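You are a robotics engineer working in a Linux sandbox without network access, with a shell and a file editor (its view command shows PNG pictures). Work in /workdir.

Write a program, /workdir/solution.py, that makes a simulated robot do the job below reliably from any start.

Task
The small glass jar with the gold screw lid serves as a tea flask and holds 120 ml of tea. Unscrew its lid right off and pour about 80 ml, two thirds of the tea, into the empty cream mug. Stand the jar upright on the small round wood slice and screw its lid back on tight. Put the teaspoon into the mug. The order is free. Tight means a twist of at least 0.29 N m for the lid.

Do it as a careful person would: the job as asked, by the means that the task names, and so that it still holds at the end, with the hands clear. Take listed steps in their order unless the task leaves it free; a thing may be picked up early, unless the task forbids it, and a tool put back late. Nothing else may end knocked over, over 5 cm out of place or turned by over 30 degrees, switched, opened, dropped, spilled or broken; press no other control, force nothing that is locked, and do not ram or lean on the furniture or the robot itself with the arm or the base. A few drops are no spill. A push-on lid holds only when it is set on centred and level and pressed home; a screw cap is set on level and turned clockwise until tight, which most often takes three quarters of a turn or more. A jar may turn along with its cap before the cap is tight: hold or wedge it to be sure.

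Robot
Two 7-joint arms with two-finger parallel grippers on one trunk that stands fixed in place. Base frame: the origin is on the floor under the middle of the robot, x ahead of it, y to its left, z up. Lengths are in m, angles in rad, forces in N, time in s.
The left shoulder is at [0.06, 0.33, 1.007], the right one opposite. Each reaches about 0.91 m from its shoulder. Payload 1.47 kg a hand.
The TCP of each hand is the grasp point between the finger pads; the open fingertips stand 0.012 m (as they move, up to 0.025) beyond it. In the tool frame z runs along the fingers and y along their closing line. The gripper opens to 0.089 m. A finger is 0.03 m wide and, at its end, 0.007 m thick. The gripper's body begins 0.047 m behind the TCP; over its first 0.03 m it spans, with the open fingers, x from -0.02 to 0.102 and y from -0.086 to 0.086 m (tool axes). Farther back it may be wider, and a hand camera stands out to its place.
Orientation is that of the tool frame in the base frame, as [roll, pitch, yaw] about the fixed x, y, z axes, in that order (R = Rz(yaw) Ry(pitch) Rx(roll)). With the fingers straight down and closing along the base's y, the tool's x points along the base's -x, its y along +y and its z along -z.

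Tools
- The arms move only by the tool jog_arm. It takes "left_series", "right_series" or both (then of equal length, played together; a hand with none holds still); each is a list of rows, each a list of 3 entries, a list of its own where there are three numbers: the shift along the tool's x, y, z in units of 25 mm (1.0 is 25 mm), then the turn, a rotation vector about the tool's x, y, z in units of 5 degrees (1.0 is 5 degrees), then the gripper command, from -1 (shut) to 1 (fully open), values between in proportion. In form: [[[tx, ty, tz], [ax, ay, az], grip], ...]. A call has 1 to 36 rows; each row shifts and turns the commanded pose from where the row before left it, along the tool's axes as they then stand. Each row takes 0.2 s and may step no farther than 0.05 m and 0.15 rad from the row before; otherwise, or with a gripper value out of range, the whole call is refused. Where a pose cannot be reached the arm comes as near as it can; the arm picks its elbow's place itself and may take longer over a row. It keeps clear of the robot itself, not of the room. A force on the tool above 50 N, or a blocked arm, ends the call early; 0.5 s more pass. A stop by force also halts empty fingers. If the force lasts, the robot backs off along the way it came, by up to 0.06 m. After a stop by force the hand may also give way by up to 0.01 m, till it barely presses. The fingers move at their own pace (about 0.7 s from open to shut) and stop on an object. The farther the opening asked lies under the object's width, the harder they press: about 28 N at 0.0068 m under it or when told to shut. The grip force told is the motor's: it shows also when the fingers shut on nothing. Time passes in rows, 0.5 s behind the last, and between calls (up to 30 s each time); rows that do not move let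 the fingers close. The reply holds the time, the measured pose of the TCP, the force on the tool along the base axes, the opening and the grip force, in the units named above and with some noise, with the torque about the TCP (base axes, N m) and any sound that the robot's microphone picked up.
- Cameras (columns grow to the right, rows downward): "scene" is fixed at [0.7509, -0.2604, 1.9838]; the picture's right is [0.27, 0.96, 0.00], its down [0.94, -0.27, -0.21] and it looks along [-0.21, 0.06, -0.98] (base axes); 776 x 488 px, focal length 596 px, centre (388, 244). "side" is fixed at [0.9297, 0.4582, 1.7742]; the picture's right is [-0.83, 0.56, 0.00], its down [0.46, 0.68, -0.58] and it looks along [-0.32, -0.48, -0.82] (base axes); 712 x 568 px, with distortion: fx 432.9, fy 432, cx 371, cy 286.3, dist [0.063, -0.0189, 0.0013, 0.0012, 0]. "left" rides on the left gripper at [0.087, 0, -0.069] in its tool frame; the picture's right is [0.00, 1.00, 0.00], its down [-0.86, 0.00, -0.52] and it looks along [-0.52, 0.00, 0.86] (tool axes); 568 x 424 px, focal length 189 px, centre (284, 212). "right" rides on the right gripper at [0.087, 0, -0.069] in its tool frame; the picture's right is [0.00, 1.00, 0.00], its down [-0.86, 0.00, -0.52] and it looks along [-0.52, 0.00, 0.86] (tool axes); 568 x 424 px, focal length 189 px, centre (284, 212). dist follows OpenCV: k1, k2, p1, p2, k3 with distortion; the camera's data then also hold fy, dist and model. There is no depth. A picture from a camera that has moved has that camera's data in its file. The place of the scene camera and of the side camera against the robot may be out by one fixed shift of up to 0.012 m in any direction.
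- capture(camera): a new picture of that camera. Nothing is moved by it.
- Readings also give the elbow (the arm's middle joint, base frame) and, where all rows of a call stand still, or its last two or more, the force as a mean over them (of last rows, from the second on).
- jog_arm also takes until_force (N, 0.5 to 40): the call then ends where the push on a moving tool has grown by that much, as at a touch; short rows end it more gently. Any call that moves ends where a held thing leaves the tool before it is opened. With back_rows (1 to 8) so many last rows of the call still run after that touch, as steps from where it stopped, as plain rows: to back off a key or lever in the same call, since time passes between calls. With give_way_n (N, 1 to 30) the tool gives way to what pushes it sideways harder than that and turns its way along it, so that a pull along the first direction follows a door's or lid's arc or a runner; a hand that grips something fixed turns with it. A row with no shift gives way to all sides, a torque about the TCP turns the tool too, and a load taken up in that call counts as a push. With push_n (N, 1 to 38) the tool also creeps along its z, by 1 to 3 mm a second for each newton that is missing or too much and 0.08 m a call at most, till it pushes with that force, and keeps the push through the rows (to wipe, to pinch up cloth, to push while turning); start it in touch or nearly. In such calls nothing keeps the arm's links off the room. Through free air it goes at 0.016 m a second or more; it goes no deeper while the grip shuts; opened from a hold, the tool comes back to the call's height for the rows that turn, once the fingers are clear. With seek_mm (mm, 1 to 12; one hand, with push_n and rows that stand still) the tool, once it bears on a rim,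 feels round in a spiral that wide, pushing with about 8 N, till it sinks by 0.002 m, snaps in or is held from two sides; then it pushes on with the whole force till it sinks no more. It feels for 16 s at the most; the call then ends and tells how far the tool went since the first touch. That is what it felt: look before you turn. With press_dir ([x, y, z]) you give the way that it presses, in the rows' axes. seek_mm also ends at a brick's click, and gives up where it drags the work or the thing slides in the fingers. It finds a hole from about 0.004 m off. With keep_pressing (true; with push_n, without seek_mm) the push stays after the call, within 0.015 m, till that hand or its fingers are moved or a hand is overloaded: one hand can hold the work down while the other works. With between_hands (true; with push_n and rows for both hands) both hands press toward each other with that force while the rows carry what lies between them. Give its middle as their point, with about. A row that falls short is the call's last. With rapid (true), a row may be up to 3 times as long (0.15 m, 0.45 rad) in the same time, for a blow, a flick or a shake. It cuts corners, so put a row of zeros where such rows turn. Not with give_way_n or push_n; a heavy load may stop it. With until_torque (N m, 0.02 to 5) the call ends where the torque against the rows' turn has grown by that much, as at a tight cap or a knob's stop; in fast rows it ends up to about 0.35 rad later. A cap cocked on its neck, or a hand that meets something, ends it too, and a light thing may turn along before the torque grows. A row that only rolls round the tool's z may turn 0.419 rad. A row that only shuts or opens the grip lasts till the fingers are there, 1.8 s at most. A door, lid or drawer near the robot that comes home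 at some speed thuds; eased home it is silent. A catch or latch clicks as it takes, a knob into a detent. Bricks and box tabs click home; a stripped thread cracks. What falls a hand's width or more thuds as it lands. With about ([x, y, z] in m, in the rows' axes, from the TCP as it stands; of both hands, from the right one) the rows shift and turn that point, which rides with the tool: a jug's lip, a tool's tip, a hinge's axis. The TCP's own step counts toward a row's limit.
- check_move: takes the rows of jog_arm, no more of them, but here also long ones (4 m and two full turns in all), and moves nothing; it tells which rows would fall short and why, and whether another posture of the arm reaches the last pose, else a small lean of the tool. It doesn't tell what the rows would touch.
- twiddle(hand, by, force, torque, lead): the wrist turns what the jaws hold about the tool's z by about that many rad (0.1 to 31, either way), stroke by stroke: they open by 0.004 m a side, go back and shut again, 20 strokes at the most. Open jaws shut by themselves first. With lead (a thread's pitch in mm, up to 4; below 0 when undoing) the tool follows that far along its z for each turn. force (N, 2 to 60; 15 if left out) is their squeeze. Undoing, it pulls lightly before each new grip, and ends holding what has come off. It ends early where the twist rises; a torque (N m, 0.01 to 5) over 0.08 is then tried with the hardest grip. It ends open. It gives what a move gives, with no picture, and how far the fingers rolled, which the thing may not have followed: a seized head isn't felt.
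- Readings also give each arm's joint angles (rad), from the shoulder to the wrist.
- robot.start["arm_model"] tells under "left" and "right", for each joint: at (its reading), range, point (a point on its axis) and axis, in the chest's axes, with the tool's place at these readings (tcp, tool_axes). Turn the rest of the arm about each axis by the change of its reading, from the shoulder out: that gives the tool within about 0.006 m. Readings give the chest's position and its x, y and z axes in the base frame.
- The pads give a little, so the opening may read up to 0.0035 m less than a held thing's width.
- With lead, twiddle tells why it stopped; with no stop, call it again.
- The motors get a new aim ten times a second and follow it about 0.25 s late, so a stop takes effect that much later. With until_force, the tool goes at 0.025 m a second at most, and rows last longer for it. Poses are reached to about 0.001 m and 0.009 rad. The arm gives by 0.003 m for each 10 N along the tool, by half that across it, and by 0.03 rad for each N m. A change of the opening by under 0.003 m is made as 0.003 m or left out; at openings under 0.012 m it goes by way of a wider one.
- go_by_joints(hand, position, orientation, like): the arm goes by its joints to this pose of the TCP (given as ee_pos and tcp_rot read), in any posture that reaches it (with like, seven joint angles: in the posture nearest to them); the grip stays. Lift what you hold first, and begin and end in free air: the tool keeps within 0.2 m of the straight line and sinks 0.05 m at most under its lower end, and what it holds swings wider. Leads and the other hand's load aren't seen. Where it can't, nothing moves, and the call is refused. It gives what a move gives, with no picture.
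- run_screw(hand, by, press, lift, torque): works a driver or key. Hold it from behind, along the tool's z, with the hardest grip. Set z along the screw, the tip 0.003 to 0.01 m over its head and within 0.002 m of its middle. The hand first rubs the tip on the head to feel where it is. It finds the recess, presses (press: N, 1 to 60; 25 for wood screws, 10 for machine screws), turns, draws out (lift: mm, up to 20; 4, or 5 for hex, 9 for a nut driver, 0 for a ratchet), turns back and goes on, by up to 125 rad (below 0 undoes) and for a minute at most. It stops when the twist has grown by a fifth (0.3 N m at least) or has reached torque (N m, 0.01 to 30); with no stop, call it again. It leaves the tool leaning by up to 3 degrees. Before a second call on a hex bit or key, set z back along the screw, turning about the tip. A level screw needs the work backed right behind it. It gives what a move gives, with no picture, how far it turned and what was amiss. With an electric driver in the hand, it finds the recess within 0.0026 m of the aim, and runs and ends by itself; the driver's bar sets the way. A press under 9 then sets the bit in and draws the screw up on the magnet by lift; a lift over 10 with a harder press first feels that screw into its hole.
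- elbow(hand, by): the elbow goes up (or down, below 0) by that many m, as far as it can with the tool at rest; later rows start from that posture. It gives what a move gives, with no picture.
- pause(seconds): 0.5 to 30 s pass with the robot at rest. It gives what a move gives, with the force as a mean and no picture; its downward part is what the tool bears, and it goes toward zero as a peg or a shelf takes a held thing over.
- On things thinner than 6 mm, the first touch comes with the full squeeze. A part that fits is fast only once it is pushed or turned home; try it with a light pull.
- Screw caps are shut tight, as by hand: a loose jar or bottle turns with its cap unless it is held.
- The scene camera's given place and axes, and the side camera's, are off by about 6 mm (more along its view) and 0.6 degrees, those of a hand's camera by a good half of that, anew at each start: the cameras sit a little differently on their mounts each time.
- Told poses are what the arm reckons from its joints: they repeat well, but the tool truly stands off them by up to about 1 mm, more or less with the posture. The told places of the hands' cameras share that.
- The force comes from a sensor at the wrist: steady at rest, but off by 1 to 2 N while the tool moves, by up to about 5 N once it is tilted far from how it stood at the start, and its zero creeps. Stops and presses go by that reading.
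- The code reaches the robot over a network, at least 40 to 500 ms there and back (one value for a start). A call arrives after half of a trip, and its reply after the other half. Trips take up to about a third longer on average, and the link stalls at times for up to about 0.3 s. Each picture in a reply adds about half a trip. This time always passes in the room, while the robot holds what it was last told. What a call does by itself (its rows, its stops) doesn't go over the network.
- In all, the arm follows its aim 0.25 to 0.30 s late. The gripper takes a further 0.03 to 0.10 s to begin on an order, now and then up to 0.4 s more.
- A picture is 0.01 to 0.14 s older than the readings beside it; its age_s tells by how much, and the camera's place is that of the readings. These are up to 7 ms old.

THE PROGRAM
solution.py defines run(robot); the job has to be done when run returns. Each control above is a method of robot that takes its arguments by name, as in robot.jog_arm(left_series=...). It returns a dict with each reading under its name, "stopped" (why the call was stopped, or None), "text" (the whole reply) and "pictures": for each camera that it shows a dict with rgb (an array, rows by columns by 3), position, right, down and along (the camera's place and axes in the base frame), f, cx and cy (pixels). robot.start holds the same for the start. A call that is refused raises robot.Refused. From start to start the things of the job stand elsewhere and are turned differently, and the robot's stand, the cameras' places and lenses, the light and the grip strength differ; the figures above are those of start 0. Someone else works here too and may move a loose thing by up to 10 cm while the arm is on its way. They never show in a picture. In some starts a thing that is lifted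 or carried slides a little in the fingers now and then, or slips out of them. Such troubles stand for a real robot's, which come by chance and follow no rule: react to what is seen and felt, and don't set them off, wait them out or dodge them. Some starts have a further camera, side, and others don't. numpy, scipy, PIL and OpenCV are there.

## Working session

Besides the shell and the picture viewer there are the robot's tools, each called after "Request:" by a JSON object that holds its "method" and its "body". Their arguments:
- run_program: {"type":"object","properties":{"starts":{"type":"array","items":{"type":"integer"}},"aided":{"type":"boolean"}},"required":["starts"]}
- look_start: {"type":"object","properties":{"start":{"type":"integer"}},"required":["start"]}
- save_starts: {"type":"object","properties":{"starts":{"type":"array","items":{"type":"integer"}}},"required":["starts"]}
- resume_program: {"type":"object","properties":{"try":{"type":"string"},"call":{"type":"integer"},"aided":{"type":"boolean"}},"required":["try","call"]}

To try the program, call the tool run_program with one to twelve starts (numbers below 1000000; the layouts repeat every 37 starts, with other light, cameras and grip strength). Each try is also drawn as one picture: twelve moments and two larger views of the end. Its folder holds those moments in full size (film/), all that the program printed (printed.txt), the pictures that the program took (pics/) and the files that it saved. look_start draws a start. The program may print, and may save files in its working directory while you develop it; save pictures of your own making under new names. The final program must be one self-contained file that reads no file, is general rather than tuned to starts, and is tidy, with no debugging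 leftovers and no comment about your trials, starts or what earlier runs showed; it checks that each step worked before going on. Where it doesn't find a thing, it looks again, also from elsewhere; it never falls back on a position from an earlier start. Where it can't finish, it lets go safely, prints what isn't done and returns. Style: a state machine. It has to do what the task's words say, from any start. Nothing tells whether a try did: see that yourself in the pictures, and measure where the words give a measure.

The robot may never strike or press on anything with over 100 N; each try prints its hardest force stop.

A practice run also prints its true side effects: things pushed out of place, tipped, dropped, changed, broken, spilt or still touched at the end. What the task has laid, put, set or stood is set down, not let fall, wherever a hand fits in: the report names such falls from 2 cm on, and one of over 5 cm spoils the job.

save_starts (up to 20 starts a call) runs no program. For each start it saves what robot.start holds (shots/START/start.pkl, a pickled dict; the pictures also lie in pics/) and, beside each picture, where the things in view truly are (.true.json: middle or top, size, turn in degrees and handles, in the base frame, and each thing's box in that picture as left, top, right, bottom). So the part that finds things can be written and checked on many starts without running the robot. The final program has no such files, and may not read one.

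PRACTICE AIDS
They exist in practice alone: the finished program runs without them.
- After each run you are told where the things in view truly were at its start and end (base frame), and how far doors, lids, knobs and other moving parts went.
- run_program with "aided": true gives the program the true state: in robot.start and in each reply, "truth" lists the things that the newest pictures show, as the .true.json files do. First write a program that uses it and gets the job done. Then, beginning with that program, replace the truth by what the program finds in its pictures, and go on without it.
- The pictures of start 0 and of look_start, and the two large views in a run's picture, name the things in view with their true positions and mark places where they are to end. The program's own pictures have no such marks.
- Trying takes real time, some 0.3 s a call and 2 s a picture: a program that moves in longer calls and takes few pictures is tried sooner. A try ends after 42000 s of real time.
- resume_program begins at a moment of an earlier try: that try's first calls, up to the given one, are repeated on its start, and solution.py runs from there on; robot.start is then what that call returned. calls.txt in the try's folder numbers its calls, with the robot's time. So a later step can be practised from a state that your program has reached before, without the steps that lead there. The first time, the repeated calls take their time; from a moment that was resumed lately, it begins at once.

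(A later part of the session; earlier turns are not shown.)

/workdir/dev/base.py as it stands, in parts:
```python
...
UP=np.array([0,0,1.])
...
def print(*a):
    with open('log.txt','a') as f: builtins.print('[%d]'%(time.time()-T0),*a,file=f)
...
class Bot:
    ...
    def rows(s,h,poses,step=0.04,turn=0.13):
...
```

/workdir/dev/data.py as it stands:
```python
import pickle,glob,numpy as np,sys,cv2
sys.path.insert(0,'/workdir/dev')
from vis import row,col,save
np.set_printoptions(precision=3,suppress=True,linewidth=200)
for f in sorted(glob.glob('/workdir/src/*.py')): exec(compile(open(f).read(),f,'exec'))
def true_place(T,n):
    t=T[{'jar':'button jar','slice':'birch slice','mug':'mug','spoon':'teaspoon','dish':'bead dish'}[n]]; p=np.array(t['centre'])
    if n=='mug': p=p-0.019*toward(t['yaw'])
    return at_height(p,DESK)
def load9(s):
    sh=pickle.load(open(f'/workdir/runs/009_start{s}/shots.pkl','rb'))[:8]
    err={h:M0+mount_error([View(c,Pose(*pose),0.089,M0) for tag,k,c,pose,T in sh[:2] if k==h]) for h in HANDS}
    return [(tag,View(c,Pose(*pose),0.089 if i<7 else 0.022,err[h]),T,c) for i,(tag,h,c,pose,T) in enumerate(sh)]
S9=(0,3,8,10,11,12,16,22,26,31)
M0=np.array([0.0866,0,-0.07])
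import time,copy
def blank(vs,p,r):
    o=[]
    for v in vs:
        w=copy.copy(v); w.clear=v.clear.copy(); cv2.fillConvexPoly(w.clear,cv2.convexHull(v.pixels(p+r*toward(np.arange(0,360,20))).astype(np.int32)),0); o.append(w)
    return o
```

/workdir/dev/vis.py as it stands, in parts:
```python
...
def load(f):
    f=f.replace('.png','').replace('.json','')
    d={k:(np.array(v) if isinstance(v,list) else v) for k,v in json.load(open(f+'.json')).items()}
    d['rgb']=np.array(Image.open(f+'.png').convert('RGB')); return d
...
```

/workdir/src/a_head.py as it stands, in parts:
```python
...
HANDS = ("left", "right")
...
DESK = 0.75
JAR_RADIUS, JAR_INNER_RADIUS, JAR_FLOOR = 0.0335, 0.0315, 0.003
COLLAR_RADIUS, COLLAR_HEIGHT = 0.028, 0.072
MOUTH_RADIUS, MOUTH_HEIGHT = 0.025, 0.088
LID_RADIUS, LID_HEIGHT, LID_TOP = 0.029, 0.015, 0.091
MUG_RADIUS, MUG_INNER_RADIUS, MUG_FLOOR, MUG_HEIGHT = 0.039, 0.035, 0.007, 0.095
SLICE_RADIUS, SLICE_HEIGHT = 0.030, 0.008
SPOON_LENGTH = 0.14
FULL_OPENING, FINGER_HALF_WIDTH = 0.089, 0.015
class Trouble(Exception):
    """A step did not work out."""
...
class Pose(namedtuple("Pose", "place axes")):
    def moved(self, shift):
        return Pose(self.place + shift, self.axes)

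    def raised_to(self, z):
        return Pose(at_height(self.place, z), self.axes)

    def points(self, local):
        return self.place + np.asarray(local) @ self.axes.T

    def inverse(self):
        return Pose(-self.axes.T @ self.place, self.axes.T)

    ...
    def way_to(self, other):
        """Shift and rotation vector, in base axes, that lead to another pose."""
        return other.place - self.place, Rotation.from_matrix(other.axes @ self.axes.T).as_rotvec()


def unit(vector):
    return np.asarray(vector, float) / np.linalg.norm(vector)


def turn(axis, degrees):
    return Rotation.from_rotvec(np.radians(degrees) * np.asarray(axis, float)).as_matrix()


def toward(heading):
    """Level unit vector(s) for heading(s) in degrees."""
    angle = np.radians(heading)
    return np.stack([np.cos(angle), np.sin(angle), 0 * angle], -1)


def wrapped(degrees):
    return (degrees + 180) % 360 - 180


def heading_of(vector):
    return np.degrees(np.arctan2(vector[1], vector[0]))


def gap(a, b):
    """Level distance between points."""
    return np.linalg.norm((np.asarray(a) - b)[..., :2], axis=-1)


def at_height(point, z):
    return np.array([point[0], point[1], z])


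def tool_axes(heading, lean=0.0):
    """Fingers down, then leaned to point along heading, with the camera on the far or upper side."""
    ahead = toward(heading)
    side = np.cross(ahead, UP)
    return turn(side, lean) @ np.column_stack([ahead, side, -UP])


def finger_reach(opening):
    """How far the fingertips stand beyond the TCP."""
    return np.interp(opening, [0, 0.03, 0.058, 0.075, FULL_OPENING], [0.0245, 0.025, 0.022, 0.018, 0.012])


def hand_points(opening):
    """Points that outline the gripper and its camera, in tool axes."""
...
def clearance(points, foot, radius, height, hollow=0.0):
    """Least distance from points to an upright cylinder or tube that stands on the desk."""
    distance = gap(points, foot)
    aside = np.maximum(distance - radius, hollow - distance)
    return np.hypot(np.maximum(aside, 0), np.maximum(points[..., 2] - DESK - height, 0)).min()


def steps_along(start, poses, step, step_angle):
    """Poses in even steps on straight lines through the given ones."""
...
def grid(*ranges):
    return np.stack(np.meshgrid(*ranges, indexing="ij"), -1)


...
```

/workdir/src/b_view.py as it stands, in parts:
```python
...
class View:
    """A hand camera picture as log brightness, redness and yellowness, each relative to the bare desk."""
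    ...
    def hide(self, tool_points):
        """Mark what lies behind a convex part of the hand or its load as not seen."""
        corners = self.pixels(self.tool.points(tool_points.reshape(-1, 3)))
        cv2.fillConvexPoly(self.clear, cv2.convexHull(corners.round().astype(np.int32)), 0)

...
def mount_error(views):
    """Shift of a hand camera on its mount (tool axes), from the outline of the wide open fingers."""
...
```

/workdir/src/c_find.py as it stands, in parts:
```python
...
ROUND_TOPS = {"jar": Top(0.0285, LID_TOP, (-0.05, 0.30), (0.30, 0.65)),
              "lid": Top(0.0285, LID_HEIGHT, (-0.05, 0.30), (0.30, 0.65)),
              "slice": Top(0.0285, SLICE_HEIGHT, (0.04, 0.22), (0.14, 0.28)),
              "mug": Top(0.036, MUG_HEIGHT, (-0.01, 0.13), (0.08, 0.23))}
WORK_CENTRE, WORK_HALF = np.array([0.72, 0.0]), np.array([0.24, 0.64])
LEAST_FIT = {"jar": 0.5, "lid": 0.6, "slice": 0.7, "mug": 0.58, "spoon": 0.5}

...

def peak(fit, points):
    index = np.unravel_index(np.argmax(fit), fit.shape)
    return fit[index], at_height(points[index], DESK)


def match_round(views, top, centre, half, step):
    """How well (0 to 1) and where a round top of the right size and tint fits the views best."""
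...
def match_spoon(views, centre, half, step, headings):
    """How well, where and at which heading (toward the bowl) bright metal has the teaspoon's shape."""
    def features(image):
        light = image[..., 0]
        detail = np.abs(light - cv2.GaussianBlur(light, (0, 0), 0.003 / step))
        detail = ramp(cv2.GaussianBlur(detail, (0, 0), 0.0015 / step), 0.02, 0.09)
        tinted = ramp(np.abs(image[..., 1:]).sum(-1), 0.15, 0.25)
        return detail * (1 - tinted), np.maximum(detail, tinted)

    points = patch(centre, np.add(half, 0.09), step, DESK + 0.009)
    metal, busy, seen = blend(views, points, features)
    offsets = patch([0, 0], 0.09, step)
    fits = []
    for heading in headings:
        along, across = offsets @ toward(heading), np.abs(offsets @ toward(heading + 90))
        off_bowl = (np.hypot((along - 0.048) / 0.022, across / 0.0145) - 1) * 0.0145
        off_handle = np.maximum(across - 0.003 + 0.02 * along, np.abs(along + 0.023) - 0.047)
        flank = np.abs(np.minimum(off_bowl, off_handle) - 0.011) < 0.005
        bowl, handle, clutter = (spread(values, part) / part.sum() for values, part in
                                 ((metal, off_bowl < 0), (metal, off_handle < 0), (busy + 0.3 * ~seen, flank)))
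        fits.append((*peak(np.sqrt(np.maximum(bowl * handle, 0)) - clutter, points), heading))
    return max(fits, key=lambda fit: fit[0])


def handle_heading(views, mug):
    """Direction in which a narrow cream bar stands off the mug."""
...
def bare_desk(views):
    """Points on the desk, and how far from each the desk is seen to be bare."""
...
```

View /tmp/m.png

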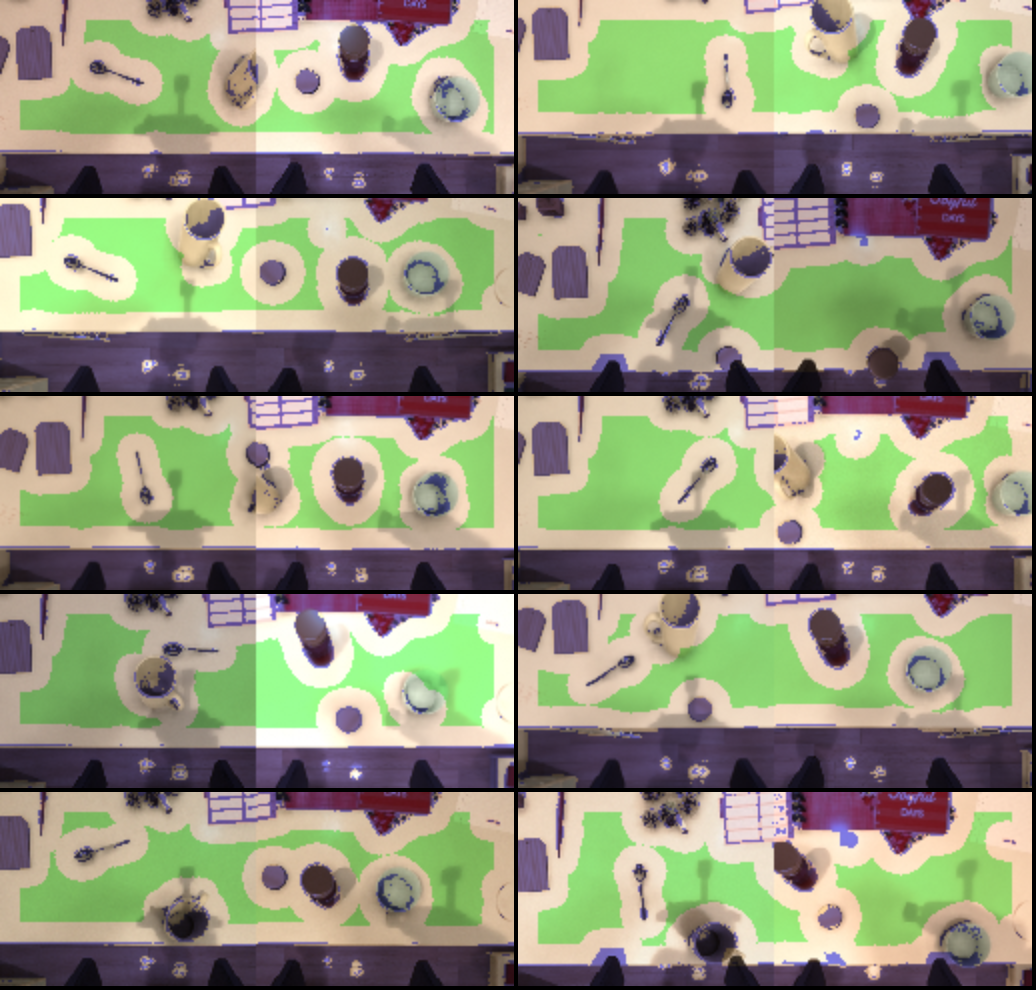

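```bash
cd /workdir; cat > src/e_arm.py <<'E'
# ---------------------------------------------------------------- one arm

class Arm:
    """Kinematics, motion, gripper and camera of one arm. readings is shared and kept up to date by both."""

    def __init__(self, robot, hand, readings):
        self.robot, self.hand, self.readings = robot, hand, readings
        model, chest = robot.start["arm_model"][hand], np.array(robot.start["chest position"])
        self.zero, self.limits = np.array(model["at"]), np.array(model["range"]).T + [[0.05], [-0.05]]
        self.pivots, self.joint_axes = chest + model["point"], np.array([unit(axis) for axis in model["axis"]])
        self.zero_pose = Pose(chest + model["tcp"], Rotation.from_matrix(np.transpose(model["tool_axes"])).as_matrix())
        self.shoulder, self.side = self.pivots[0], np.sign(self.pivots[0][1])
        self.mount = self.pose.inverse().points(robot.start["pictures"][hand]["position"])
        self.asked_opening = FULL_OPENING

    @property
    def pose(self):
        return Pose(self.reading("ee_pos"), Rotation.from_euler("xyz", self.reading("tcp_rot")).as_matrix())

    def reading(self, name):
        return np.array(self.readings[f"{self.hand}_{name}"])

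    def heading_to(self, point):
        return heading_of(point - self.shoulder)

    def kinematics(self, joints):
        """Tool pose and Jacobian; turns are weighted by a lever of 0.3 m."""
        chain, pivots, axes = Pose(np.zeros(3), np.eye(3)), [], []
        turns = Rotation.from_rotvec(self.joint_axes * (joints - self.zero)[:, None]).as_matrix()
        for pivot, axis, rotation in zip(self.pivots, self.joint_axes, turns):
            pivots.append(chain.points(pivot))
            axes.append(chain.axes @ axis)
            chain = chain @ Pose(pivot - rotation @ pivot, rotation)
        pose = chain @ self.zero_pose
        return pose, np.hstack([np.cross(axes, pose.place - pivots), 0.3 * np.array(axes)]).T

    def solve(self, pose, joints, weights=1.0):
        """Joint angles near the given ones that reach pose, and how freely the arm moves there (0: out of reach)."""
        for _ in range(30):
            now, jacobian = self.kinematics(joints)
            shift, rotation = now.way_to(pose)
            error = np.r_[shift, 0.3 * rotation]
            if np.linalg.norm(error) < 3e-4:
                return joints, np.linalg.svd(jacobian, compute_uv=False)[-1]
            jacobian = jacobian * weights
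            change = weights * (jacobian.T @ np.linalg.solve(jacobian @ jacobian.T + 1e-4 * np.eye(6), error))
            joints = np.clip(joints + change * min(1, 0.4 / np.abs(change).max()), *self.limits)
        return joints, 0.0

    def posture(self, pose, *onward):
        """An elbow-up posture for pose from which the onward poses are within easy reach, or None."""
        heading = self.heading_to(pose.place - 0.3 * pose.axes[:, 2])
        roll = wrapped(heading_of(pose.axes[:, 1]) + 90 - heading)
        sense = np.sign(self.joint_axes[0][2])
        for wrist in (np.clip(roll, -150, 150), -150 * np.sign(roll))[:1 + (abs(roll) > 120)]:
            seed = np.array([sense * np.radians(heading), 0.5, 0, 1.5, 0, 0.8, -sense * np.radians(wrist)])
            joints, freedom = self.solve(pose, seed, np.array([1, 1, 0.1, 1, 1, 1, 1]))
            if freedom > 0.04 and all(self.solve(other, joints)[1] > 0.04 for other in onward):
                return joints
        return None

    def can_follow(self, poses):
        """Whether the arm can be led through poses from where it stands, with no joint whipping round."""
        joints = self.reading("joint angles")
        for pose in steps_along(self.pose, poses, 0.01, 0.03):
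            before, (joints, freedom) = joints, self.solve(pose, joints)
            if freedom == 0 or np.abs(joints - before).max() > 0.2:
                return False
        return True

    def call(self, control, **arguments):
        reply = control(**arguments)
        self.readings.update(reply)
        return reply

    def jog(self, rows, **options):
        """Play rows. Tells whether a touch or twist that was asked for ended them."""
        grip = 2 * self.asked_opening / FULL_OPENING - 1
        series = [[(shift / 0.025).tolist(), (np.degrees(spin) / 5).tolist(), grip] for shift, spin in rows]
        for first in range(0, len(series), 36):
            options[f"{self.hand}_series"] = series[first:first + 36]
            stopped = self.call(self.robot.jog_arm, **options)["stopped"]
            if stopped and "asked" in stopped:
                return True
            if stopped:
                raise Trouble(stopped)
        return False

    def move(self, *poses, step=0.025, step_angle=0.12, **options):
        """Lead the tool through poses, and make sure that it arrives unless a touch or twist stops it."""
        path = [self.pose, *steps_along(self.pose, poses, step, step_angle)]
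        touched = self.jog([np.array(a.way_to(b)) @ a.axes for a, b in zip(path, path[1:])], **options)
        if not touched and not self.is_at(poses[-1], 0.015, 0.08):
            raise Trouble(f"the {self.hand} hand fell short")
        return touched

    def is_at(self, pose, distance, angle):
        shift, rotation = self.pose.way_to(pose)
        return np.linalg.norm(shift) < distance and np.linalg.norm(rotation) < angle

    def settle(self, *poses, **options):
        """Move, then take out what error is left."""
        self.move(*poses, **options)
        if not self.is_at(poses[-1], 0.0008, 0.008):
            self.move(poses[-1])

    def travel(self, pose, *onward):
        """Go through free air to pose, in a posture that suits the onward poses."""
        joints = self.posture(pose, *onward)
        if joints is None:
            raise Trouble(f"a place is out of the {self.hand} hand's reach")
        self.call(self.robot.go_by_joints, hand=self.hand, position=pose.place.tolist(), like=joints.tolist(),
                  orientation=Rotation.from_matrix(pose.axes).as_euler("xyz").tolist())
        if self.readings["stopped"] or not self.is_at(pose, 0.015, 0.08):
            raise Trouble(self.readings["stopped"] or f"the {self.hand} hand fell short")

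    def grip(self, opening):
        self.asked_opening = opening
        self.jog(np.zeros((1, 2, 3)))

    def holds(self, widths):
        return self.asked_opening == 0 and widths[0] < self.reading("grip_width") < widths[1]

    def look(self):
        picture = self.robot.capture(camera=self.hand)["pictures"][self.hand]
        return View(picture, self.pose, float(self.reading("grip_width")), self.mount)


E
cat > /tmp/k2.py <<'E'
exec(open('/workdir/dev/data.py').read())
class R: start=pickle.load(open('shots/2/start.pkl','rb'))
rd=dict(R.start); A={h:Arm(R,h,rd) for h in HANDS}
for h,a in A.items():
    print(a.shoulder,a.mount)
    for hd in(0,90,170,-170):
        t=time.time(); print(h,hd,a.posture(Pose(np.array([0.65,0.2*a.side,0.8]),tool_axes(hd))),round(time.time()-t,3))
t=time.time(); print(a.posture(Pose(np.array([0.95,0.2*a.side,0.8]),tool_axes(0))),time.time()-t)
# pour feasibility
a=A['left']; S=np.array([0.68,-0.18,0.93]); hd=a.heading_to(S); H=Pose(S+UP*0.026,tool_axes(hd,96)); J=Pose(S,turn(UP,hd)); G=J.inverse()@H
def tilted(lip,hd,tilt):
    ax=turn(UP,hd)@turn([0,1,0],tilt); return Pose(lip-ax@[0.025,0,0.088],ax)@G
q0=a.solve(H,a.posture(Pose(H.place-0.1*toward(hd),tool_axes(hd,65))))[0]
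print('     ',*['%5.2f'%y for y in np.arange(-0.2,0.5,0.05)])
for x in np.arange(0.54,0.92,0.03):
    o=[]
    for y in np.arange(-0.2,0.5,0.05):
        M=np.array([x,y,0.845]); h=a.heading_to(M)
        path=[tilted(S+UP*0.088+0.025*toward(hd),hd,25),tilted(M+UP*0.125,h,30),tilted(M+UP*0.065,h,50),tilted(M+UP*0.025,h,85)]
        path=path+path[-2::-1]+[H]; q=q0; w=0
        for p in steps_along(H,path,0.01,0.03):
            q1,f=a.solve(p,q); w=max(w,np.abs(q1-q).max()); q=q1
            if f==0: w=9; break
        o.append('%5.2f'%w if w<9 else '    -')
    print('%5.2f'%x,*o)
E
python3 /tmp/k2.py
```

```text
[0.06  0.33  1.007] [ 0.085  0.    -0.068]
left 0 [ 0.217  0.641 -0.     1.637 -0.     0.864  0.217] 0.001
left 90 [ 0.217  0.641 -0.     1.636 -0.     0.864  1.788] 0.001
left 170 None 0.011
left -170 [ 0.217  0.641  0.     1.636 -0.001  0.864 -2.75 ] 0.001
[ 0.06  -0.33   1.007] [ 0.086  0.    -0.07 ]
right 0 [0.217 0.641 0.    1.637 0.    0.864 0.217] 0.001
right 90 [ 0.217  0.641  0.     1.637  0.     0.864 -1.354] 0.001
right 170 [ 0.216  0.641  0.     1.637 -0.     0.864 -2.75 ] 0.001
right -170 None 0.011
None 0.005489349365234375
      -0.20 -0.15 -0.10 -0.05 -0.00  0.05  0.10  0.15  0.20  0.25  0.30  0.35  0.40  0.45
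 0.54  0.05  0.05  0.05  0.05  0.06  0.06  0.08  0.09  0.09  0.10  0.11  0.13  0.17  0.23
 0.57  0.05  0.05  0.05  0.05  0.05  0.06  0.06  0.13  0.14  0.16  0.18  0.20  0.26  0.33
 0.60  0.05  0.05  0.05  0.05  0.05  0.05  0.08  0.09  0.13  0.23  0.24  0.28  0.35  0.38
 0.63  0.06  0.05  0.05  0.05  0.05  0.05  0.06  0.10  0.14  0.17  0.19  0.21  0.23  0.26
 0.66  0.08  0.06  0.05  0.05  0.05  0.05  0.05  0.07  0.10  0.13  0.17  0.19  0.20  0.19
 0.69  0.18  0.07  0.06  0.05  0.05  0.05  0.05  0.05  0.06  0.08  0.10  0.12  0.13  0.13
 0.72     -  0.11  0.06  0.06  0.05  0.05  0.05  0.05  0.05  0.06  0.07  0.08  0.08  0.09
 0.75     -     -  0.10  0.06  0.06  0.05  0.05  0.05  0.05  0.05  0.05  0.06  0.06  0.06
 0.78     -     -     -  0.10  0.07  0.06  0.05  0.05  0.05  0.05  0.05  0.05  0.05  0.05
 0.81     -     -     -     -  0.13  0.08  0.06  0.06  0.06  0.05  0.05  0.05  0.05  0.06
 0.84     -     -     -     -     -     -  0.10  0.08  0.07  0.06  0.06  0.06  0.06  0.06
 0.87     -     -     -     -     -     -     -     -  0.14  0.10  0.09  0.09  0.10  0.13
 0.90     -     -     -     -     -     -     -     -     -     -     -     -     -     -
```

```bash
cd /workdir; cat > src/d_jar.py <<'E'
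# ---------------------------------------------------------------- the jar and its tea

def jar_cells(step=0.0015):
    """Points that fill the jar's inside evenly, and the ml that each stands for."""
    across = np.arange(-0.033, 0.0331, step)
    cells = grid(across, across, np.arange(0, MOUTH_HEIGHT, step)).reshape(-1, 3)
    cells += np.random.default_rng(0).uniform(-step / 2, step / 2, cells.shape)
    wall = np.interp(cells[:, 2], [0.058, 0.071], [JAR_INNER_RADIUS, NECK_INNER_RADIUS])
    return cells[(gap(cells, 0) < wall) & (cells[:, 2] > JAR_FLOOR)], 1e6 * step ** 3


CELLS, CELL_ML = jar_cells()


def tilt_that_keeps(volume):
    """Tilt in degrees at which the jar holds just this many ml."""
    tilts = np.arange(100, 20, -2)
    below_lip = CELLS - [NECK_INNER_RADIUS, 0, MOUTH_HEIGHT]
    kept = [CELL_ML * np.sum(below_lip @ turn([0, 1, 0], tilt)[2] < 0) for tilt in tilts]
    return np.interp(volume, kept, tilts)


def tipped_jar(lip, heading, tilt):
    """Pose of the jar (foot; z along it, x toward its lip) when tipped toward heading with its lip at a point."""
    axes = turn(UP, heading) @ turn([0, 1, 0], tilt)
    return Pose(lip - axes @ [MOUTH_RADIUS, 0, MOUTH_HEIGHT], axes)


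def lid_grip(foot, heading, lean):
    """Tool pose that has the pads on the lid of an upright jar, just clear of the glass."""
    sine, cosine = np.sin(np.radians(lean)), np.cos(np.radians(lean))
    place = foot + UP * (0.075 + 0.022 * cosine + FINGER_HALF_WIDTH * sine) - 0.012 * sine * toward(heading)
    return Pose(place, tool_axes(heading, lean))


E
sed -i 's/^MOUTH_RADIUS, MOUTH_HEIGHT = 0.025, 0.088/MOUTH_RADIUS, NECK_INNER_RADIUS, MOUTH_HEIGHT = 0.025, 0.0232, 0.088/' src/a_head.py
python3 - <<'E'
s=open('/workdir/src/c_find.py').read()
a=s.index('LEAST_FIT'); b=s.index('\n',a)
s=s[:a]+'''LIKELY_FIT, SURE_FIT = 0.5, {"jar": 0.55, "lid": 0.65, "slice": 0.72, "mug": 0.6, "spoon": 0.55}
Sighting = namedtuple("Sighting", "fit place heading")'''+s[b:]
s=s.replace('''def peak(fit, points):
    index = np.unravel_index(np.argmax(fit), fit.shape)
    return fit[index], at_height(points[index], DESK)''','''def peak(fit, points, heading=0.0):
    index = np.unravel_index(np.argmax(fit), fit.shape)
    return Sighting(fit[index], at_height(points[index], DESK), heading)''')
s=s.replace('''        fits.append((*peak(np.sqrt(np.maximum(bowl * handle, 0)) - clutter, points), heading))
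    return max(fits, key=lambda fit: fit[0])
''','''        sightings.append(peak(np.sqrt(np.maximum(bowl * handle, 0)) - clutter, points, heading))
    return max(sightings, key=lambda sighting: sighting.fit)


def sight(views, name, centre=WORK_CENTRE, half=WORK_HALF):
    """The best match for a thing within half of centre: first roughly, then finely."""
    if name == "spoon":
        rough = match_spoon(views, centre, half, 0.002, np.arange(0, 360, 6))
        fine = match_spoon(views, rough.place, 0.004, 0.001, rough.heading + np.arange(-6, 7, 1.5))
    else:
        rough = match_round(views, ROUND_TOPS[name], centre, half, 0.002)
        fine = match_round(views, ROUND_TOPS[name], rough.place, 0.004, 0.0007)
    return fine._replace(fit=rough.fit)
''').replace("    fits = []\n","    sightings = []\n")
open('/workdir/src/c_find.py','w').write(s)
E
cat > src/f_job.py <<'E'
# ---------------------------------------------------------------- the job

STATION = np.array([0.68, 0.18, 0.93])  # the jar's foot while both hands work on it; y is toward the lid hand
BODY_GRIP_HEIGHT, BODY_GRIP_LEAN = 0.026, 96
LIFT = 0.14  # carries the jar over the mug
TRAVEL_HEIGHT = 0.96
STROKE = 155  # degrees that the lid hand can roll either way
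TIGHT_TWIST = 0.5  # N m
LID_WIDTHS, BODY_WIDTHS, SPOON_WIDTHS = (0.045, 0.0615), (0.0615, 0.071), (0.0008, 0.03)
AROUND_LID, AROUND_SPOON = 0.076, 0.022  # openings
LOOKOUTS = [[(0.56, 0.15), (0.56, 0.42)], [(0.70, 0.13), (0.72, 0.33), (0.66, 0.55), (0.45, 0.3)]]


class Job:
    """Each state is a method that returns the next state."""

    def __init__(self, robot):
        readings = dict(robot.start)
        self.robot, self.arms = robot, [Arm(robot, hand, readings) for hand in HANDS]
        self.lid_arm = self.pour_arm = self.carrier = None
        self.places, self.views = {}, []
        self.spoon_heading = self.handle_heading = self.lean = 0.0
        self.jar_in_hand = self.lid_on_jar = self.spoon_in_hand = None
        self.tea_at_first = self.tea = 120.0
        self.done = set()

    # ------------------------------------------------------------ looking

    def nearest_arm(self, point):
        return min(self.arms, key=lambda arm: gap(point, arm.shoulder))

    def go_to_lookout(self, arm, spot=LOOKOUTS[0][-1]):
        place = np.array([spot[0], arm.side * spot[1], 1.0])
        arm.travel(Pose(place, tool_axes(0, 35)))

    def look_down_at(self, arm, point):
        heading = arm.heading_to(point)
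        reach = np.clip(gap(point, arm.shoulder) - 0.075, 0.4, 0.8)
        place = at_height(arm.shoulder + reach * toward(heading), TRAVEL_HEIGHT)
        arm.travel(Pose(place, tool_axes(heading, 30 if reach < 0.7 else 37)))
        return arm.look()

    def note(self, name, sighting):
        """Keep a sighting if it is a sure one."""
        if sighting.fit < SURE_FIT[name]:
            return False
        self.places[name] = sighting.place
        if name == "spoon":
            self.spoon_heading = sighting.heading
        return True

    def refresh(self, name, view, leeway=0.02):
        """Take a thing's place from a closer view, and return how far that lies from the one held so far."""
        before = self.places[name]
        if not self.note(name, sight([view], name, before, 0.12)):
            raise Trouble(f"the {name} is not where it was")
        if gap(self.places[name], before) > leeway:
            raise Trouble(f"the {name} has moved")
        return self.places[name] - before

    def find(self, name):
        """Search the survey's views for a thing; go nearer to a doubtful match."""
        sighting = sight(self.views, name)
        if LIKELY_FIT < sighting.fit < SURE_FIT[name] + 0.1:
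            arm = self.nearest_arm(sighting.place)
            self.views.append(self.look_down_at(arm, sighting.place))
            self.go_to_lookout(arm)
            sighting = sight(self.views, name)
        return self.note(name, sighting)

    # ------------------------------------------------------------ planning

    def room(self, pose, opening, with_jar=False, hollow=0.0):
        """How far a hand at pose stays from the mug, its handle and, if asked, the jar."""
        points, mug = pose.points(hand_points(opening)), self.places["mug"]
        rooms = [clearance(points, mug, MUG_RADIUS, MUG_HEIGHT, hollow)]
        rooms += [clearance(points, mug + out * toward(self.handle_heading), 0.01, MUG_HEIGHT - 0.01)
                  for out in (0.05, 0.068)]
        if with_jar:
            rooms.append(clearance(points, self.places["jar"], JAR_RADIUS, LID_TOP + SLICE_HEIGHT))
        return min(rooms)

    def lid_grips(self, arm, *feet):
        """A lean that serves for the jar at all these places, and the grip at each; None if there is none."""
        def grip_at(foot, lean, room):
            grips = (lid_grip(foot, arm.heading_to(foot) + off, lean) for off in (0, 20, -20, 40, -40, 60, -60, 80, -80))
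            return next((grip for grip in grips if self.room(grip, AROUND_LID) > room
                         and arm.posture(grip.moved(UP * LIFT), grip) is not None), None)

        for room, lean in itertools.product((0.015, 0.005), range(10, 51, 5)):
            grips = [grip_at(foot, lean, room) for foot in feet]
            if all(grips):
                return lean, grips
        return None

    def free_spot(self, radius, cost):
        """The cheapest place with bare desk all round and room for the hand."""
        points, bare = bare_desk(self.views)
        for name, size in (("mug", 0.1), ("slice", 0.04), ("spoon", 0.07), ("jar", 0.07)):
            if name in self.places:
                bare = np.minimum(bare, gap(points, self.places[name]) - size)
        points = points[bare > radius]
        if not len(points):
            raise Trouble("there is no free place on the desk")
        return points[np.argmin(cost(points))]

    def spot_for_both(self):
        return self.free_spot(0.055, lambda points: np.maximum(*(gap(points, arm.shoulder) for arm in self.arms)))

    def share_out_hands(self):
        """The pour hand has to reach the mug; the lid hand had best reach both jar and slice."""
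        def cost(pair):
            lid_arm, pour_arm = pair
            stretch = gap(self.places["mug"], pour_arm.shoulder)
            relays = sum(self.lid_grips(lid_arm, self.places[name]) is None for name in ("jar", "slice"))
            return relays + stretch * (1 if stretch < 0.85 else 100)

        self.lid_arm, self.pour_arm = min(itertools.permutations(self.arms), key=cost)

    def station(self):
        foot = STATION * [1, self.lid_arm.side, 1]
        return Pose(foot, turn(UP, self.pour_arm.heading_to(foot)))

    def station_grip(self, foot):
        """The lid hand's leaning grip at the station, turned to keep clear of the other hand's camera."""
        heading = self.pour_arm.heading_to(foot) - self.lid_arm.side * (80 + 0.8 * self.lean)
        return lid_grip(foot, heading, self.lean)

    def held_jar(self):
        return self.pour_arm.pose @ self.jar_in_hand

    def pour_grip(self, jar):
        return jar @ self.jar_in_hand.inverse()

    # ------------------------------------------------------------ states: getting the jar

    def calibrate(self):
        for arm in self.arms:
            arm.grip(FULL_OPENING)
            views = [arm.look()]
            self.go_to_lookout(arm)
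            arm.mount = arm.mount + mount_error(views + [arm.look()])
        return self.survey

    def survey(self):
        self.views = []
        missing = ["mug", "jar", "slice", "spoon"]
        for spots in LOOKOUTS:
            for arm, spot in itertools.product(self.arms, spots):
                self.go_to_lookout(arm, spot)
                self.views.append(arm.look())
            missing = [name for name in missing if not self.find(name)]
            if not missing:
                break
        else:
            raise Trouble(f"not found: {', '.join(missing)}")
        arm = self.nearest_arm(self.places["mug"])
        view = self.look_down_at(arm, self.places["mug"])
        self.go_to_lookout(arm)
        self.refresh("mug", view)
        self.handle_heading = handle_heading(self.views + [view, view], self.places["mug"])
        return self.take_spoon if "stand" in self.done else self.take_jar

    def take_jar(self):
        """Lift the jar by its lid. Where the hand that needs it can't reach it, the other one passes it on."""
        jar = self.places["jar"]
        if "pour" in self.done:
            arm, goals, after = self.nearest_arm(self.places["slice"]), [self.places["slice"]], self.stand_jar
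        else:
            self.share_out_hands()
            arm, goals, after = self.lid_arm, [], self.hand_over
        plan = self.lid_grips(arm, jar, *goals)
        if plan is None:
            arm, after = self.nearest_arm(jar), self.pass_jar_on
            plan = self.lid_grips(arm, jar, self.spot_for_both())
        if plan is None:
            raise Trouble("the jar is out of reach")
        self.carrier, self.lean, grip = arm, plan[0], plan[1][0]
        arm.travel(grip.moved(UP * LIFT), grip)
        grip = grip.moved(self.refresh("jar", arm.look()))
        arm.move(grip.moved(UP * 0.025))
        grip = grip.moved(self.refresh("jar", arm.look(), 0.008))
        arm.grip(AROUND_LID)
        if arm.move(grip, step=0.005, until_force=6):
            raise Trouble("the fingers met something beside the lid")
        arm.grip(0)
        arm.move(grip.moved(UP * LIFT), step=0.015)
        if not arm.holds(LID_WIDTHS):
            raise Trouble("the jar is not in the fingers")
        del self.places["jar"]
        return after

    def hand_over(self):
        station, arm = self.station(), self.pour_arm
        self.lid_arm.settle(self.station_grip(station.place))
        ahead = station.axes[:, 0]
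        grip = Pose(station.place + UP * BODY_GRIP_HEIGHT, tool_axes(heading_of(ahead), BODY_GRIP_LEAN))
        arm.travel(Pose(grip.place - 0.12 * ahead + 0.02 * UP, tool_axes(heading_of(ahead), 68)))
        arm.move(grip.moved(-0.07 * ahead))
        arm.look()
        arm.settle(grip, step=0.015)
        arm.grip(0)
        if not arm.holds(BODY_WIDTHS):
            raise Trouble("the pour hand missed the jar")
        self.lid_arm.grip(FULL_OPENING)
        self.jar_in_hand = grip.inverse() @ station
        return self.unscrew

    # ------------------------------------------------------------ states: lid and tea

    def lid_roll(self):
        """Degrees by which the lid hand is turned anticlockwise from its middle."""
        pose = self.lid_arm.pose
        return wrapped(heading_of(pose.axes[:, 1]) + 90 - self.lid_arm.heading_to(pose.place))

    def rolled(self, place, roll, rise=0.0):
        """Poses that take the upright lid hand round to roll, the way that its wrist can go."""
        rolls = np.linspace(self.lid_roll(), roll, 4) + self.lid_arm.heading_to(place)
        return [Pose(place + UP * rise * k / 3, tool_axes(rolls[k])) for k in (1, 2, 3)]

    def regrip_lid(self, place, roll):
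        arm = self.lid_arm
        arm.grip(FULL_OPENING)
        way = self.rolled(place + UP * 0.02, roll)
        arm.move(arm.pose.moved(UP * 0.02), *way, step_angle=0.14)
        self.pour_arm.look()
        arm.settle(Pose(place, way[-1].axes), step=0.01)
        arm.grip(0)
        if not arm.holds(LID_WIDTHS):
            raise Trouble("the fingers missed the lid")

    def unscrew(self):
        arm = self.lid_arm
        place = lid_grip(self.held_jar().place, 0, 0).place + UP * 0.002
        self.regrip_lid(place, -STROKE)
        arm.move(*self.rolled(place, STROKE, rise=0.003), step_angle=0.14)
        self.lid_on_jar = self.held_jar().inverse() @ arm.pose
        if arm.move(arm.pose.moved(UP * 0.03), step=0.004, until_force=8):
            raise Trouble("the lid is still on its thread")
        self.pour_arm.look()
        arm.move(arm.pose.moved([0, 0.24 * arm.side, 0]))
        self.pour_arm.look()
        return self.pour

    def pouring(self, heading, tilt, back=0.0):
        """The pour hand's pose with the jar's lip over the mug, as low as the jar's side allows."""
        height = MUG_HEIGHT + np.interp(tilt, [25, 50, 60, 70, 80, 90], [0.11, 0.066, 0.047, 0.034, 0.026, 0.02])
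        lip = self.places["mug"] + UP * height - (0.004 + back) * toward(heading)
        return self.pour_grip(tipped_jar(lip, heading, tilt))

    def pour(self):
        arm, station = self.pour_arm, self.station()
        rest = self.pour_grip(Pose(station.place, station.axes @ turn([0, 1, 0], 25)))
        arm.move(rest, step_angle=0.08)
        arm.look()
        brink, steepest = tilt_that_keeps(self.tea) - 12, tilt_that_keeps(34)

        def way(heading):
            return [self.pouring(heading, 25, 0.09), self.pouring(heading, 42, 0.09),
                    self.pouring(heading, brink), self.pouring(heading, steepest)]

        headings = arm.heading_to(self.places["mug"]) + np.array([0, 15, -15, 30, -30, 45, -45])
        heading = next((h for h in headings if arm.can_follow(way(h) + way(h)[::-1] + [rest])), None)
        if heading is None:
            raise Trouble("the mug is out of the pour hand's reach")
        arm.move(*way(heading)[:2], step=0.02, step_angle=0.07)
        self.refresh("mug", arm.look())
        arm.settle(self.pouring(heading, brink), step=0.012, step_angle=0.05)
        arm.look()
        tilts = np.r_[np.arange(brink + 3, steepest, 3), [steepest] * 12, np.arange(steepest - 8, 42, -8)]
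        arm.move(*(self.pouring(heading, tilt) for tilt in tilts), step=0.04, step_angle=0.145)
        arm.move(self.pouring(heading, 42, 0.09), step=0.02)
        arm.look()
        arm.move(self.pouring(heading, 25, 0.09), rest, step=0.02, step_angle=0.07)
        arm.look()
        self.done.add("pour")
        return self.set_lid_on

    def set_lid_on(self):
        arm = self.lid_arm
        self.pour_arm.settle(self.pour_grip(self.station()), step_angle=0.08)
        self.pour_arm.look()
        seat = self.held_jar() @ self.lid_on_jar
        arm.move(seat.moved(UP * 0.03))
        self.pour_arm.look()
        arm.settle(seat.moved(UP * 0.017))
        arm.move(seat.moved(-UP * 0.008), step=0.002, until_force=5)
        return self.tighten

    def tighten(self):
        arm = self.lid_arm
        for _ in range(2):
            rows = [np.radians([[0, 0, 0], [0, 0, 4]])] * int((self.lid_roll() + STROKE) / 4)
            if arm.jog(rows, push_n=5, until_torque=TIGHT_TWIST):
                self.done.add("close")
                return self.take_back
            self.regrip_lid(arm.pose.place, STROKE)
        raise Trouble("the lid does not get tight")

    # ------------------------------------------------------------ states: putting the jar down

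    def take_back(self):
        lid_arm, arm = self.lid_arm, self.pour_arm
        plan, after = self.lid_grips(lid_arm, self.places["slice"]), self.stand_jar
        if plan is None:
            plan, after = self.lid_grips(lid_arm, self.spot_for_both()), self.pass_jar_on
        self.carrier, self.lean = lid_arm, plan[0]
        lid_arm.grip(FULL_OPENING)
        lid_arm.move(lid_arm.pose.moved(UP * 0.025))
        arm.settle(self.pour_grip(self.station()))
        grip = self.station_grip(self.held_jar().place)
        above = grip.moved(UP * 0.02)
        lid_arm.move(*self.rolled(above.place, 0), above, step_angle=0.14)
        arm.look()
        lid_arm.settle(grip, step=0.01)
        lid_arm.grip(0)
        if not lid_arm.holds(LID_WIDTHS):
            raise Trouble("the fingers missed the lid")
        arm.grip(FULL_OPENING)
        ahead = self.station().axes[:, 0]
        arm.move(arm.pose.moved(-0.07 * ahead))
        arm.look()
        arm.move(Pose(arm.pose.place - 0.05 * ahead + 0.02 * UP, tool_axes(heading_of(ahead), 68)))
        self.go_to_lookout(arm)
        return after

    def carrying_grip(self, foot):
        """The grip for the jar at foot, with the lean that it is held at."""
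        arm = self.carrier
        grips = [lid_grip(foot, arm.heading_to(foot) + off, self.lean) for off in (0, 20, -20, 40, -40, 60, -60, 80, -80)]
        for room, grip in itertools.product((0.015, 0.005), grips):
            if self.room(grip, AROUND_LID) > room and arm.can_follow([grip.moved(UP * LIFT), grip]):
                return grip
        raise Trouble("the jar can't be set down there with this grip")

    def look_past_jar(self):
        arm = self.carrier
        view = arm.look()
        outline = arm.pose.place + (JAR_RADIUS + 0.003) * toward(np.arange(0, 360, 30))
        view.hide(arm.pose.inverse().points(np.r_[outline - UP * 0.01, outline - UP * 0.1]))
        return view

    def set_jar_down(self, grip, foot):
        arm = self.carrier
        arm.settle(grip.moved(UP * 0.02))
        if not arm.move(grip.moved(-UP * 0.012), step=0.002, until_force=4):
            raise Trouble("nothing bears the jar")
        arm.grip(AROUND_LID)
        arm.move(grip.moved(UP * LIFT))
        arm.grip(FULL_OPENING)
        self.places["jar"] = at_height(foot, DESK)
        self.refresh("jar", arm.look(), 0.012)
        self.go_to_lookout(arm)

    def pass_jar_on(self):
        foot = self.spot_for_both()
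        grip = self.carrying_grip(foot)
        self.carrier.move(grip.moved(UP * LIFT))
        self.set_jar_down(grip, foot)
        return self.take_jar

    def stand_jar(self):
        arm = self.carrier
        grip = self.carrying_grip(self.places["slice"])
        arm.move(grip.moved(UP * LIFT - 0.1 * np.cross(UP, grip.axes[:, 1])))
        self.refresh("slice", self.look_past_jar(), 0.15)
        grip = self.carrying_grip(self.places["slice"])
        arm.move(grip.moved(UP * LIFT))
        self.set_jar_down(grip.moved(UP * SLICE_HEIGHT), self.places["slice"])
        self.done.add("stand")
        return self.take_spoon

    # ------------------------------------------------------------ states: the spoon

    def spoon_pose(self):
        return Pose(self.places["spoon"], turn(UP, self.spoon_heading))

    def spoon_grip(self):
        """An arm, its grip in the spoon's axes, and whether that grip is good for the mug as well."""
        options = itertools.product((180, 0), (0, 8, 16, 24, 32, -10, -20), (0, 6, -6, 12, -12, 18, -18, 24, -24))
        options = sorted(options, key=lambda o: 100 * (o[0] == 0 or abs(o[2]) > 6) + abs(o[1]) + 3 * abs(o[2]))
        arm = self.nearest_arm(self.places["spoon"])
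        for heading, lean, roll in options:
            final = heading == 180 and abs(roll) <= 6
            axes = turn([1, 0, 0], roll) @ tool_axes(heading, lean)
            lowest = FINGER_HALF_WIDTH * abs(axes[2, 0]) + 0.01 * abs(axes[2, 1])
            grip = Pose([-0.021 if final else -0.005, 0, lowest] - finger_reach(AROUND_SPOON) * axes[:, 2], axes)
            pose = self.spoon_pose() @ grip
            if (self.room(pose, AROUND_SPOON, with_jar=True) > 0.006
                    and arm.posture(self.above_spoon(arm, pose), pose.moved(UP * 0.05), pose) is not None):
                return arm, grip, final
        raise Trouble("the spoon can't be reached")

    @staticmethod
    def above_spoon(arm, pose):
        """Over a grip on the desk; drawn in where the arm is near the end of its reach."""
        drawn_in = np.clip(gap(pose.place, arm.shoulder) - 0.65, 0, 0.035)
        return pose.raised_to(TRAVEL_HEIGHT - 0.02).moved(-drawn_in * toward(arm.heading_to(pose.place)))

    def take_spoon(self):
        arm, grip, final = self.spoon_grip()
        self.carrier = arm
        pose = self.spoon_pose() @ grip
        arm.travel(self.above_spoon(arm, pose), pose)
        self.refresh("spoon", arm.look())
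        pose = self.spoon_pose() @ grip
        arm.asked_opening = AROUND_SPOON
        arm.settle(pose.moved(UP * 0.05), pose.moved(UP * 0.02))
        arm.look()
        if not arm.move(pose.moved(-UP * 0.006), step=0.0015, until_force=3):
            raise Trouble("the fingers did not find the desk")
        arm.move(arm.pose.moved(UP * 0.0005))
        arm.grip(0)
        self.spoon_in_hand = grip.inverse()
        arm.move(pose.moved(UP * 0.05), self.above_spoon(arm, pose), step=0.015)
        if not arm.holds(SPOON_WIDTHS):
            raise Trouble("the spoon is not in the fingers")
        del self.places["spoon"]
        return self.put_spoon_in if final else self.lay_spoon_handy

    def lay_spoon_handy(self):
        """Lay the spoon where it can be taken straight from above."""
        arm = self.carrier
        spot = self.free_spot(0.08, lambda points: gap(points, arm.shoulder))
        headings = self.spoon_heading + np.array([0, 45, -45, 90, -90, 135, -135, 180])
        for heading in headings:
            pose = Pose(spot, turn(UP, heading)) @ self.spoon_in_hand.inverse()
            if (self.room(pose, AROUND_SPOON, with_jar=True) > 0.01
                    and arm.posture(self.above_spoon(arm, pose), pose) is not None):
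                break
        arm.travel(self.above_spoon(arm, pose), pose)
        arm.move(pose.moved(UP * 0.05), pose.moved(UP * 0.015))
        arm.move(pose.moved(-UP * 0.004), step=0.002, until_force=3)
        arm.grip(AROUND_SPOON)
        arm.move(pose.moved(UP * 0.05), self.above_spoon(arm, pose))
        arm.grip(FULL_OPENING)
        self.places["spoon"], self.spoon_heading = spot, heading
        self.refresh("spoon", arm.look(), 0.1)
        self.go_to_lookout(arm)
        return self.take_spoon

    def spoon_release(self):
        """The tool pose that has the spoon deepest in the mug, slanting as it will lean, with the hand clear."""
        arm, mug = self.carrier, self.places["mug"]
        options = itertools.product(np.arange(0.006, 0.04, 0.003), (0, 25, -25, 50, -50), (26, 21, 16))
        for drop, off, slant in options:
            heading = arm.heading_to(mug) + off
            axes = turn(UP, heading + 180) @ turn([0, 1, 0], 90 - slant)
            tip = mug - 0.022 * toward(heading) + UP * (MUG_FLOOR + drop)
            pose = Pose(tip - axes @ SPOON_TIP, axes) @ self.spoon_in_hand.inverse()
            over = pose.moved(UP * (MUG_HEIGHT + 0.03) + 0.015 * toward(heading))
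            if self.room(pose, 0.014, True, MUG_INNER_RADIUS) > 0.004 and arm.posture(over, pose) is not None:
                return over, pose
        raise Trouble("the mug is out of reach with the spoon")

    def put_spoon_in(self):
        arm = self.carrier
        self.refresh("mug", self.look_down_at(arm, self.places["mug"]), 0.15)
        over, pose = self.spoon_release()
        arm.travel(over, pose)
        arm.look()
        arm.move(pose, step=0.005, until_force=3)
        arm.look()
        arm.grip(0.018)
        arm.move(arm.pose.moved(-0.04 * pose.axes[:, 2] + UP * 0.01), over.moved(-0.04 * pose.axes[:, 2]), step=0.01)
        arm.grip(FULL_OPENING)
        self.look_down_at(arm, self.places["mug"])
        self.go_to_lookout(arm)
        self.done.add("spoon")
        return None

    # ------------------------------------------------------------ running

    def recover(self):
        if any(arm.holds((0.0008, 0.08)) for arm in self.arms):
            return None
        for arm in self.arms:
            if arm.pose.place[2] < 0.9:
                arm.move(self.above_spoon(arm, arm.pose))
            arm.grip(FULL_OPENING)
            self.go_to_lookout(arm)
        return self.survey

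    def run(self):
        state, troubles = self.calibrate, 0
        while state and troubles < 4:
            try:
                state = state()
            except (Trouble, self.robot.Refused) as trouble:
                print(f"{state.__name__}: {trouble}")
                state, troubles = self.recover, troubles + 1


def run(robot):
    Job(robot).run()
E
sed -i 's/^SPOON_LENGTH = 0.14/SPOON_TIP = np.array([0.07, 0, 0.011])  # from the desk under its middle, x toward the bowl/' src/a_head.py
cat > dev/wrap.py <<'E'


# ======== development wrapper (not part of the final program)
import builtins as _b, time as _t, pickle as _p, sys as _s, traceback as _tb
_T0=_t.time(); _SH=[]; _TR={}
def print(*a):
    with open('log.txt','a') as f: _b.print(*a,file=f)
def _where():
    f=_s._getframe(); n=[]
    while f:
        if isinstance(f.f_locals.get('self'),Job) and f.f_code.co_name not in('run','<genexpr>'): n.append(f.f_code.co_name)
        f=f.f_back
    return n[-1] if n else '?'
def _r(v,k=3): return np.round(np.asarray(v,float),k).tolist()
class _Rob:
    def __init__(s,r): s.r=r; s.start=r.start; s.Refused=r.Refused; s.n=0; s.truth(r.start)
    def truth(s,rep):
        t=rep.get('truth') or []
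        new={x['name']:x for x in (t['things'] if isinstance(t,dict) and 'things' in t else t) if isinstance(x,dict)}
        _TR.update(new); s.new=new
    def __getattr__(s,name):
        def f(**k):
            rep=getattr(s.r,name)(**k); s.n+=1; s.truth(rep)
            h=k.get('hand') or k.get('camera') or ('left' if 'left_series' in k else 'right')
            if h+'_ee_pos' in rep:
                print(s.n,'[%d]'%(_t.time()-_T0),rep['time_s'],_where(),name[:3],h[0],len(k.get(h+'_series',[])),{a:b for a,b in k.items() if a in('until_force','until_torque','push_n','seek_mm')} or '',rep[h+'_ee_pos'],rep[h+'_tcp_rot'],'F',rep[h+'_contact_force'],'T',rep[h+'_wrist_torque'],'w',rep[h+'_grip_width'],rep[h+'_grasp_force'],'q',_r(rep[h+'_joint angles'],2),('STOP '+rep['stopped'][:70]) if rep['stopped'] else '',*[l for l in rep['text'].split('\n') if 'sound' in l.lower() or 'heard' in l.lower()])
            return rep
        return f
_look=Arm.look
def _look2(self):
    pic={}
    orig=View.__init__
    def init(v,picture,*a): pic.update(picture); orig(v,picture,*a)
    View.__init__=init
    try: v=_look(self)
    finally: View.__init__=orig
    new=self.robot.new
    _SH.append(dict(n=self.robot.n,state=_where(),hand=self.hand,pic={k:x for k,x in pic.items() if k!='rgb'},pose=tuple(self.pose),w=float(self.reading('grip_width')),mount=self.mount.copy(),truth=dict(_TR),new=list(new),readings={k:x for k,x in self.readings.items() if k.startswith(('left_','right_'))},jih=tuple(_JOB.jar_in_hand) if _JOB.jar_in_hand else None))
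    _p.dump(_SH,open('shots.pkl','wb'))
    print(self.robot.n,'LOOK',_where(),self.hand,*['%s %s t%s y%s'%(n,new[n]['centre'],new[n].get('tilt'),new[n].get('yaw')) for n in('button jar','lid','teaspoon') if n in new])
    return v
Arm.look=_look2
_sight=sight
def sight(views,name,*a):
    r=_sight(views,name,*a); t=_TR.get({'jar':'button jar','slice':'birch slice','spoon':'teaspoon'}.get(name,name)); e=''
    if t:
        p=np.array(t['centre'])-(0.019*toward(t['yaw']) if name=='mug' else 0); e='err %s'%_r((r.place-p)[:2]*1000,1)+(' %d'%wrapped(r.heading-t['yaw']) if name=='spoon' else '')
    print('   SIGHT',_where(),name,'fit %.2f'%r.fit,_r(r.place[:2]),e); return r
def run(robot):
    global _JOB
    try:
        _JOB=Job(_Rob(robot)); _hook(_JOB); _JOB.run()
    except Exception:
        print(_tb.format_exc()); raise
def _hook(job): pass
E
cat > dev/nopour.py <<'E'
_ttk=tilt_that_keeps
def tilt_that_keeps(v): return 52 if v>100 else 46
E
cat > build.sh <<'E'
#!/bin/sh
# build.sh [extra dev files]: no args = final program
cd /workdir; cat src/*.py "$@" > solution.py; python3 -c "import ast;ast.parse(open('solution.py').read())"; wc -l solution.py
E
chmod +x build.sh; ./build.sh dev/wrap.py dev/nopour.py
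```

```text
1064 solution.py
```

Request:
{"method": "run_program", "body": {"starts": [0,10], "aided": true}}

```text
start 0: the program ran to its end; ended at 227 s after 122 calls; force stops 0; side effects: none; picture: runs/011_start0/film.png
truly, at the start (base frame, m): button jar middle [0.797, -0.242, 0.794], turned 166.0 degrees; mug middle [0.729, 0.051, 0.797], turned 161.0 degrees; birch slice middle [0.76, -0.125, 0.754], turned 101.0 degrees; teaspoon middle [0.774, 0.35, 0.757], turned 73.0 degrees
truly, at the end (base frame, m): button jar middle [0.753, -0.126, 0.802], turned 179.0 degrees; mug middle [0.729, 0.051, 0.797], turned 161.0 degrees; birch slice middle [0.76, -0.125, 0.754], turned 101.0 degrees; teaspoon middle [0.767, 0.033, 0.822], turned 159.0 degrees; bead dish middle [0.705, -0.472, 0.77], turned -90.0 degrees; lid middle [0.753, -0.126, 0.842], turned 161.0 degrees; plywood plaque middle [0.83, 0.56, 0.752], turned -87.0 degrees
truly, parts that move: planner back cover turns from 0 (shut) to 190 (open) degrees: 184.8 at the start, 184.8 to 184.8 on the way, 184.8 at the end; planner front cover turns from -2 (shut) to 190 (open) degrees: 184.8 at the start, 184.8 to 184.8 on the way, 184.8 at the end

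start 10: the program ran to its end; ended at 182 s after 111 calls; force stops 0; side effects: button jar/cap on the floor; button jar broken; spilled 120 ml or g; something was spilt; picture: runs/011_start10/film.png
truly, at the start (base frame, m): button jar middle [0.556, -0.267, 0.794], turned -1.0 degrees; mug middle [0.766, 0.09, 0.797], turned -66.0 degrees; birch slice middle [0.563, 0.116, 0.754], turned -46.0 degrees; teaspoon middle [0.655, 0.257, 0.757], turned -31.0 degrees; lid middle [0.556, -0.267, 0.834], turned -1.0 degrees
truly, at the end (base frame, m): button jar middle [8.02, -8.14, -60.004], turned 173.0 degrees; mug middle [0.766, 0.09, 0.797], turned -66.0 degrees; birch slice middle [0.563, 0.116, 0.754], turned -46.0 degrees; teaspoon middle [0.655, 0.257, 0.757], turned -31.0 degrees; bead dish middle [0.655, -0.512, 0.77], turned -90.0 degrees
truly, parts that move: planner back cover turns from 0 (shut) to 190 (open) degrees: 184.8 at the start, 184.8 to 184.8 on the way, 184.8 at the end; planner front cover turns from -2 (shut) to 190 (open) degrees: 184.8 at the start, 184.8 to 184.8 on the way, 184.8 at the end
```

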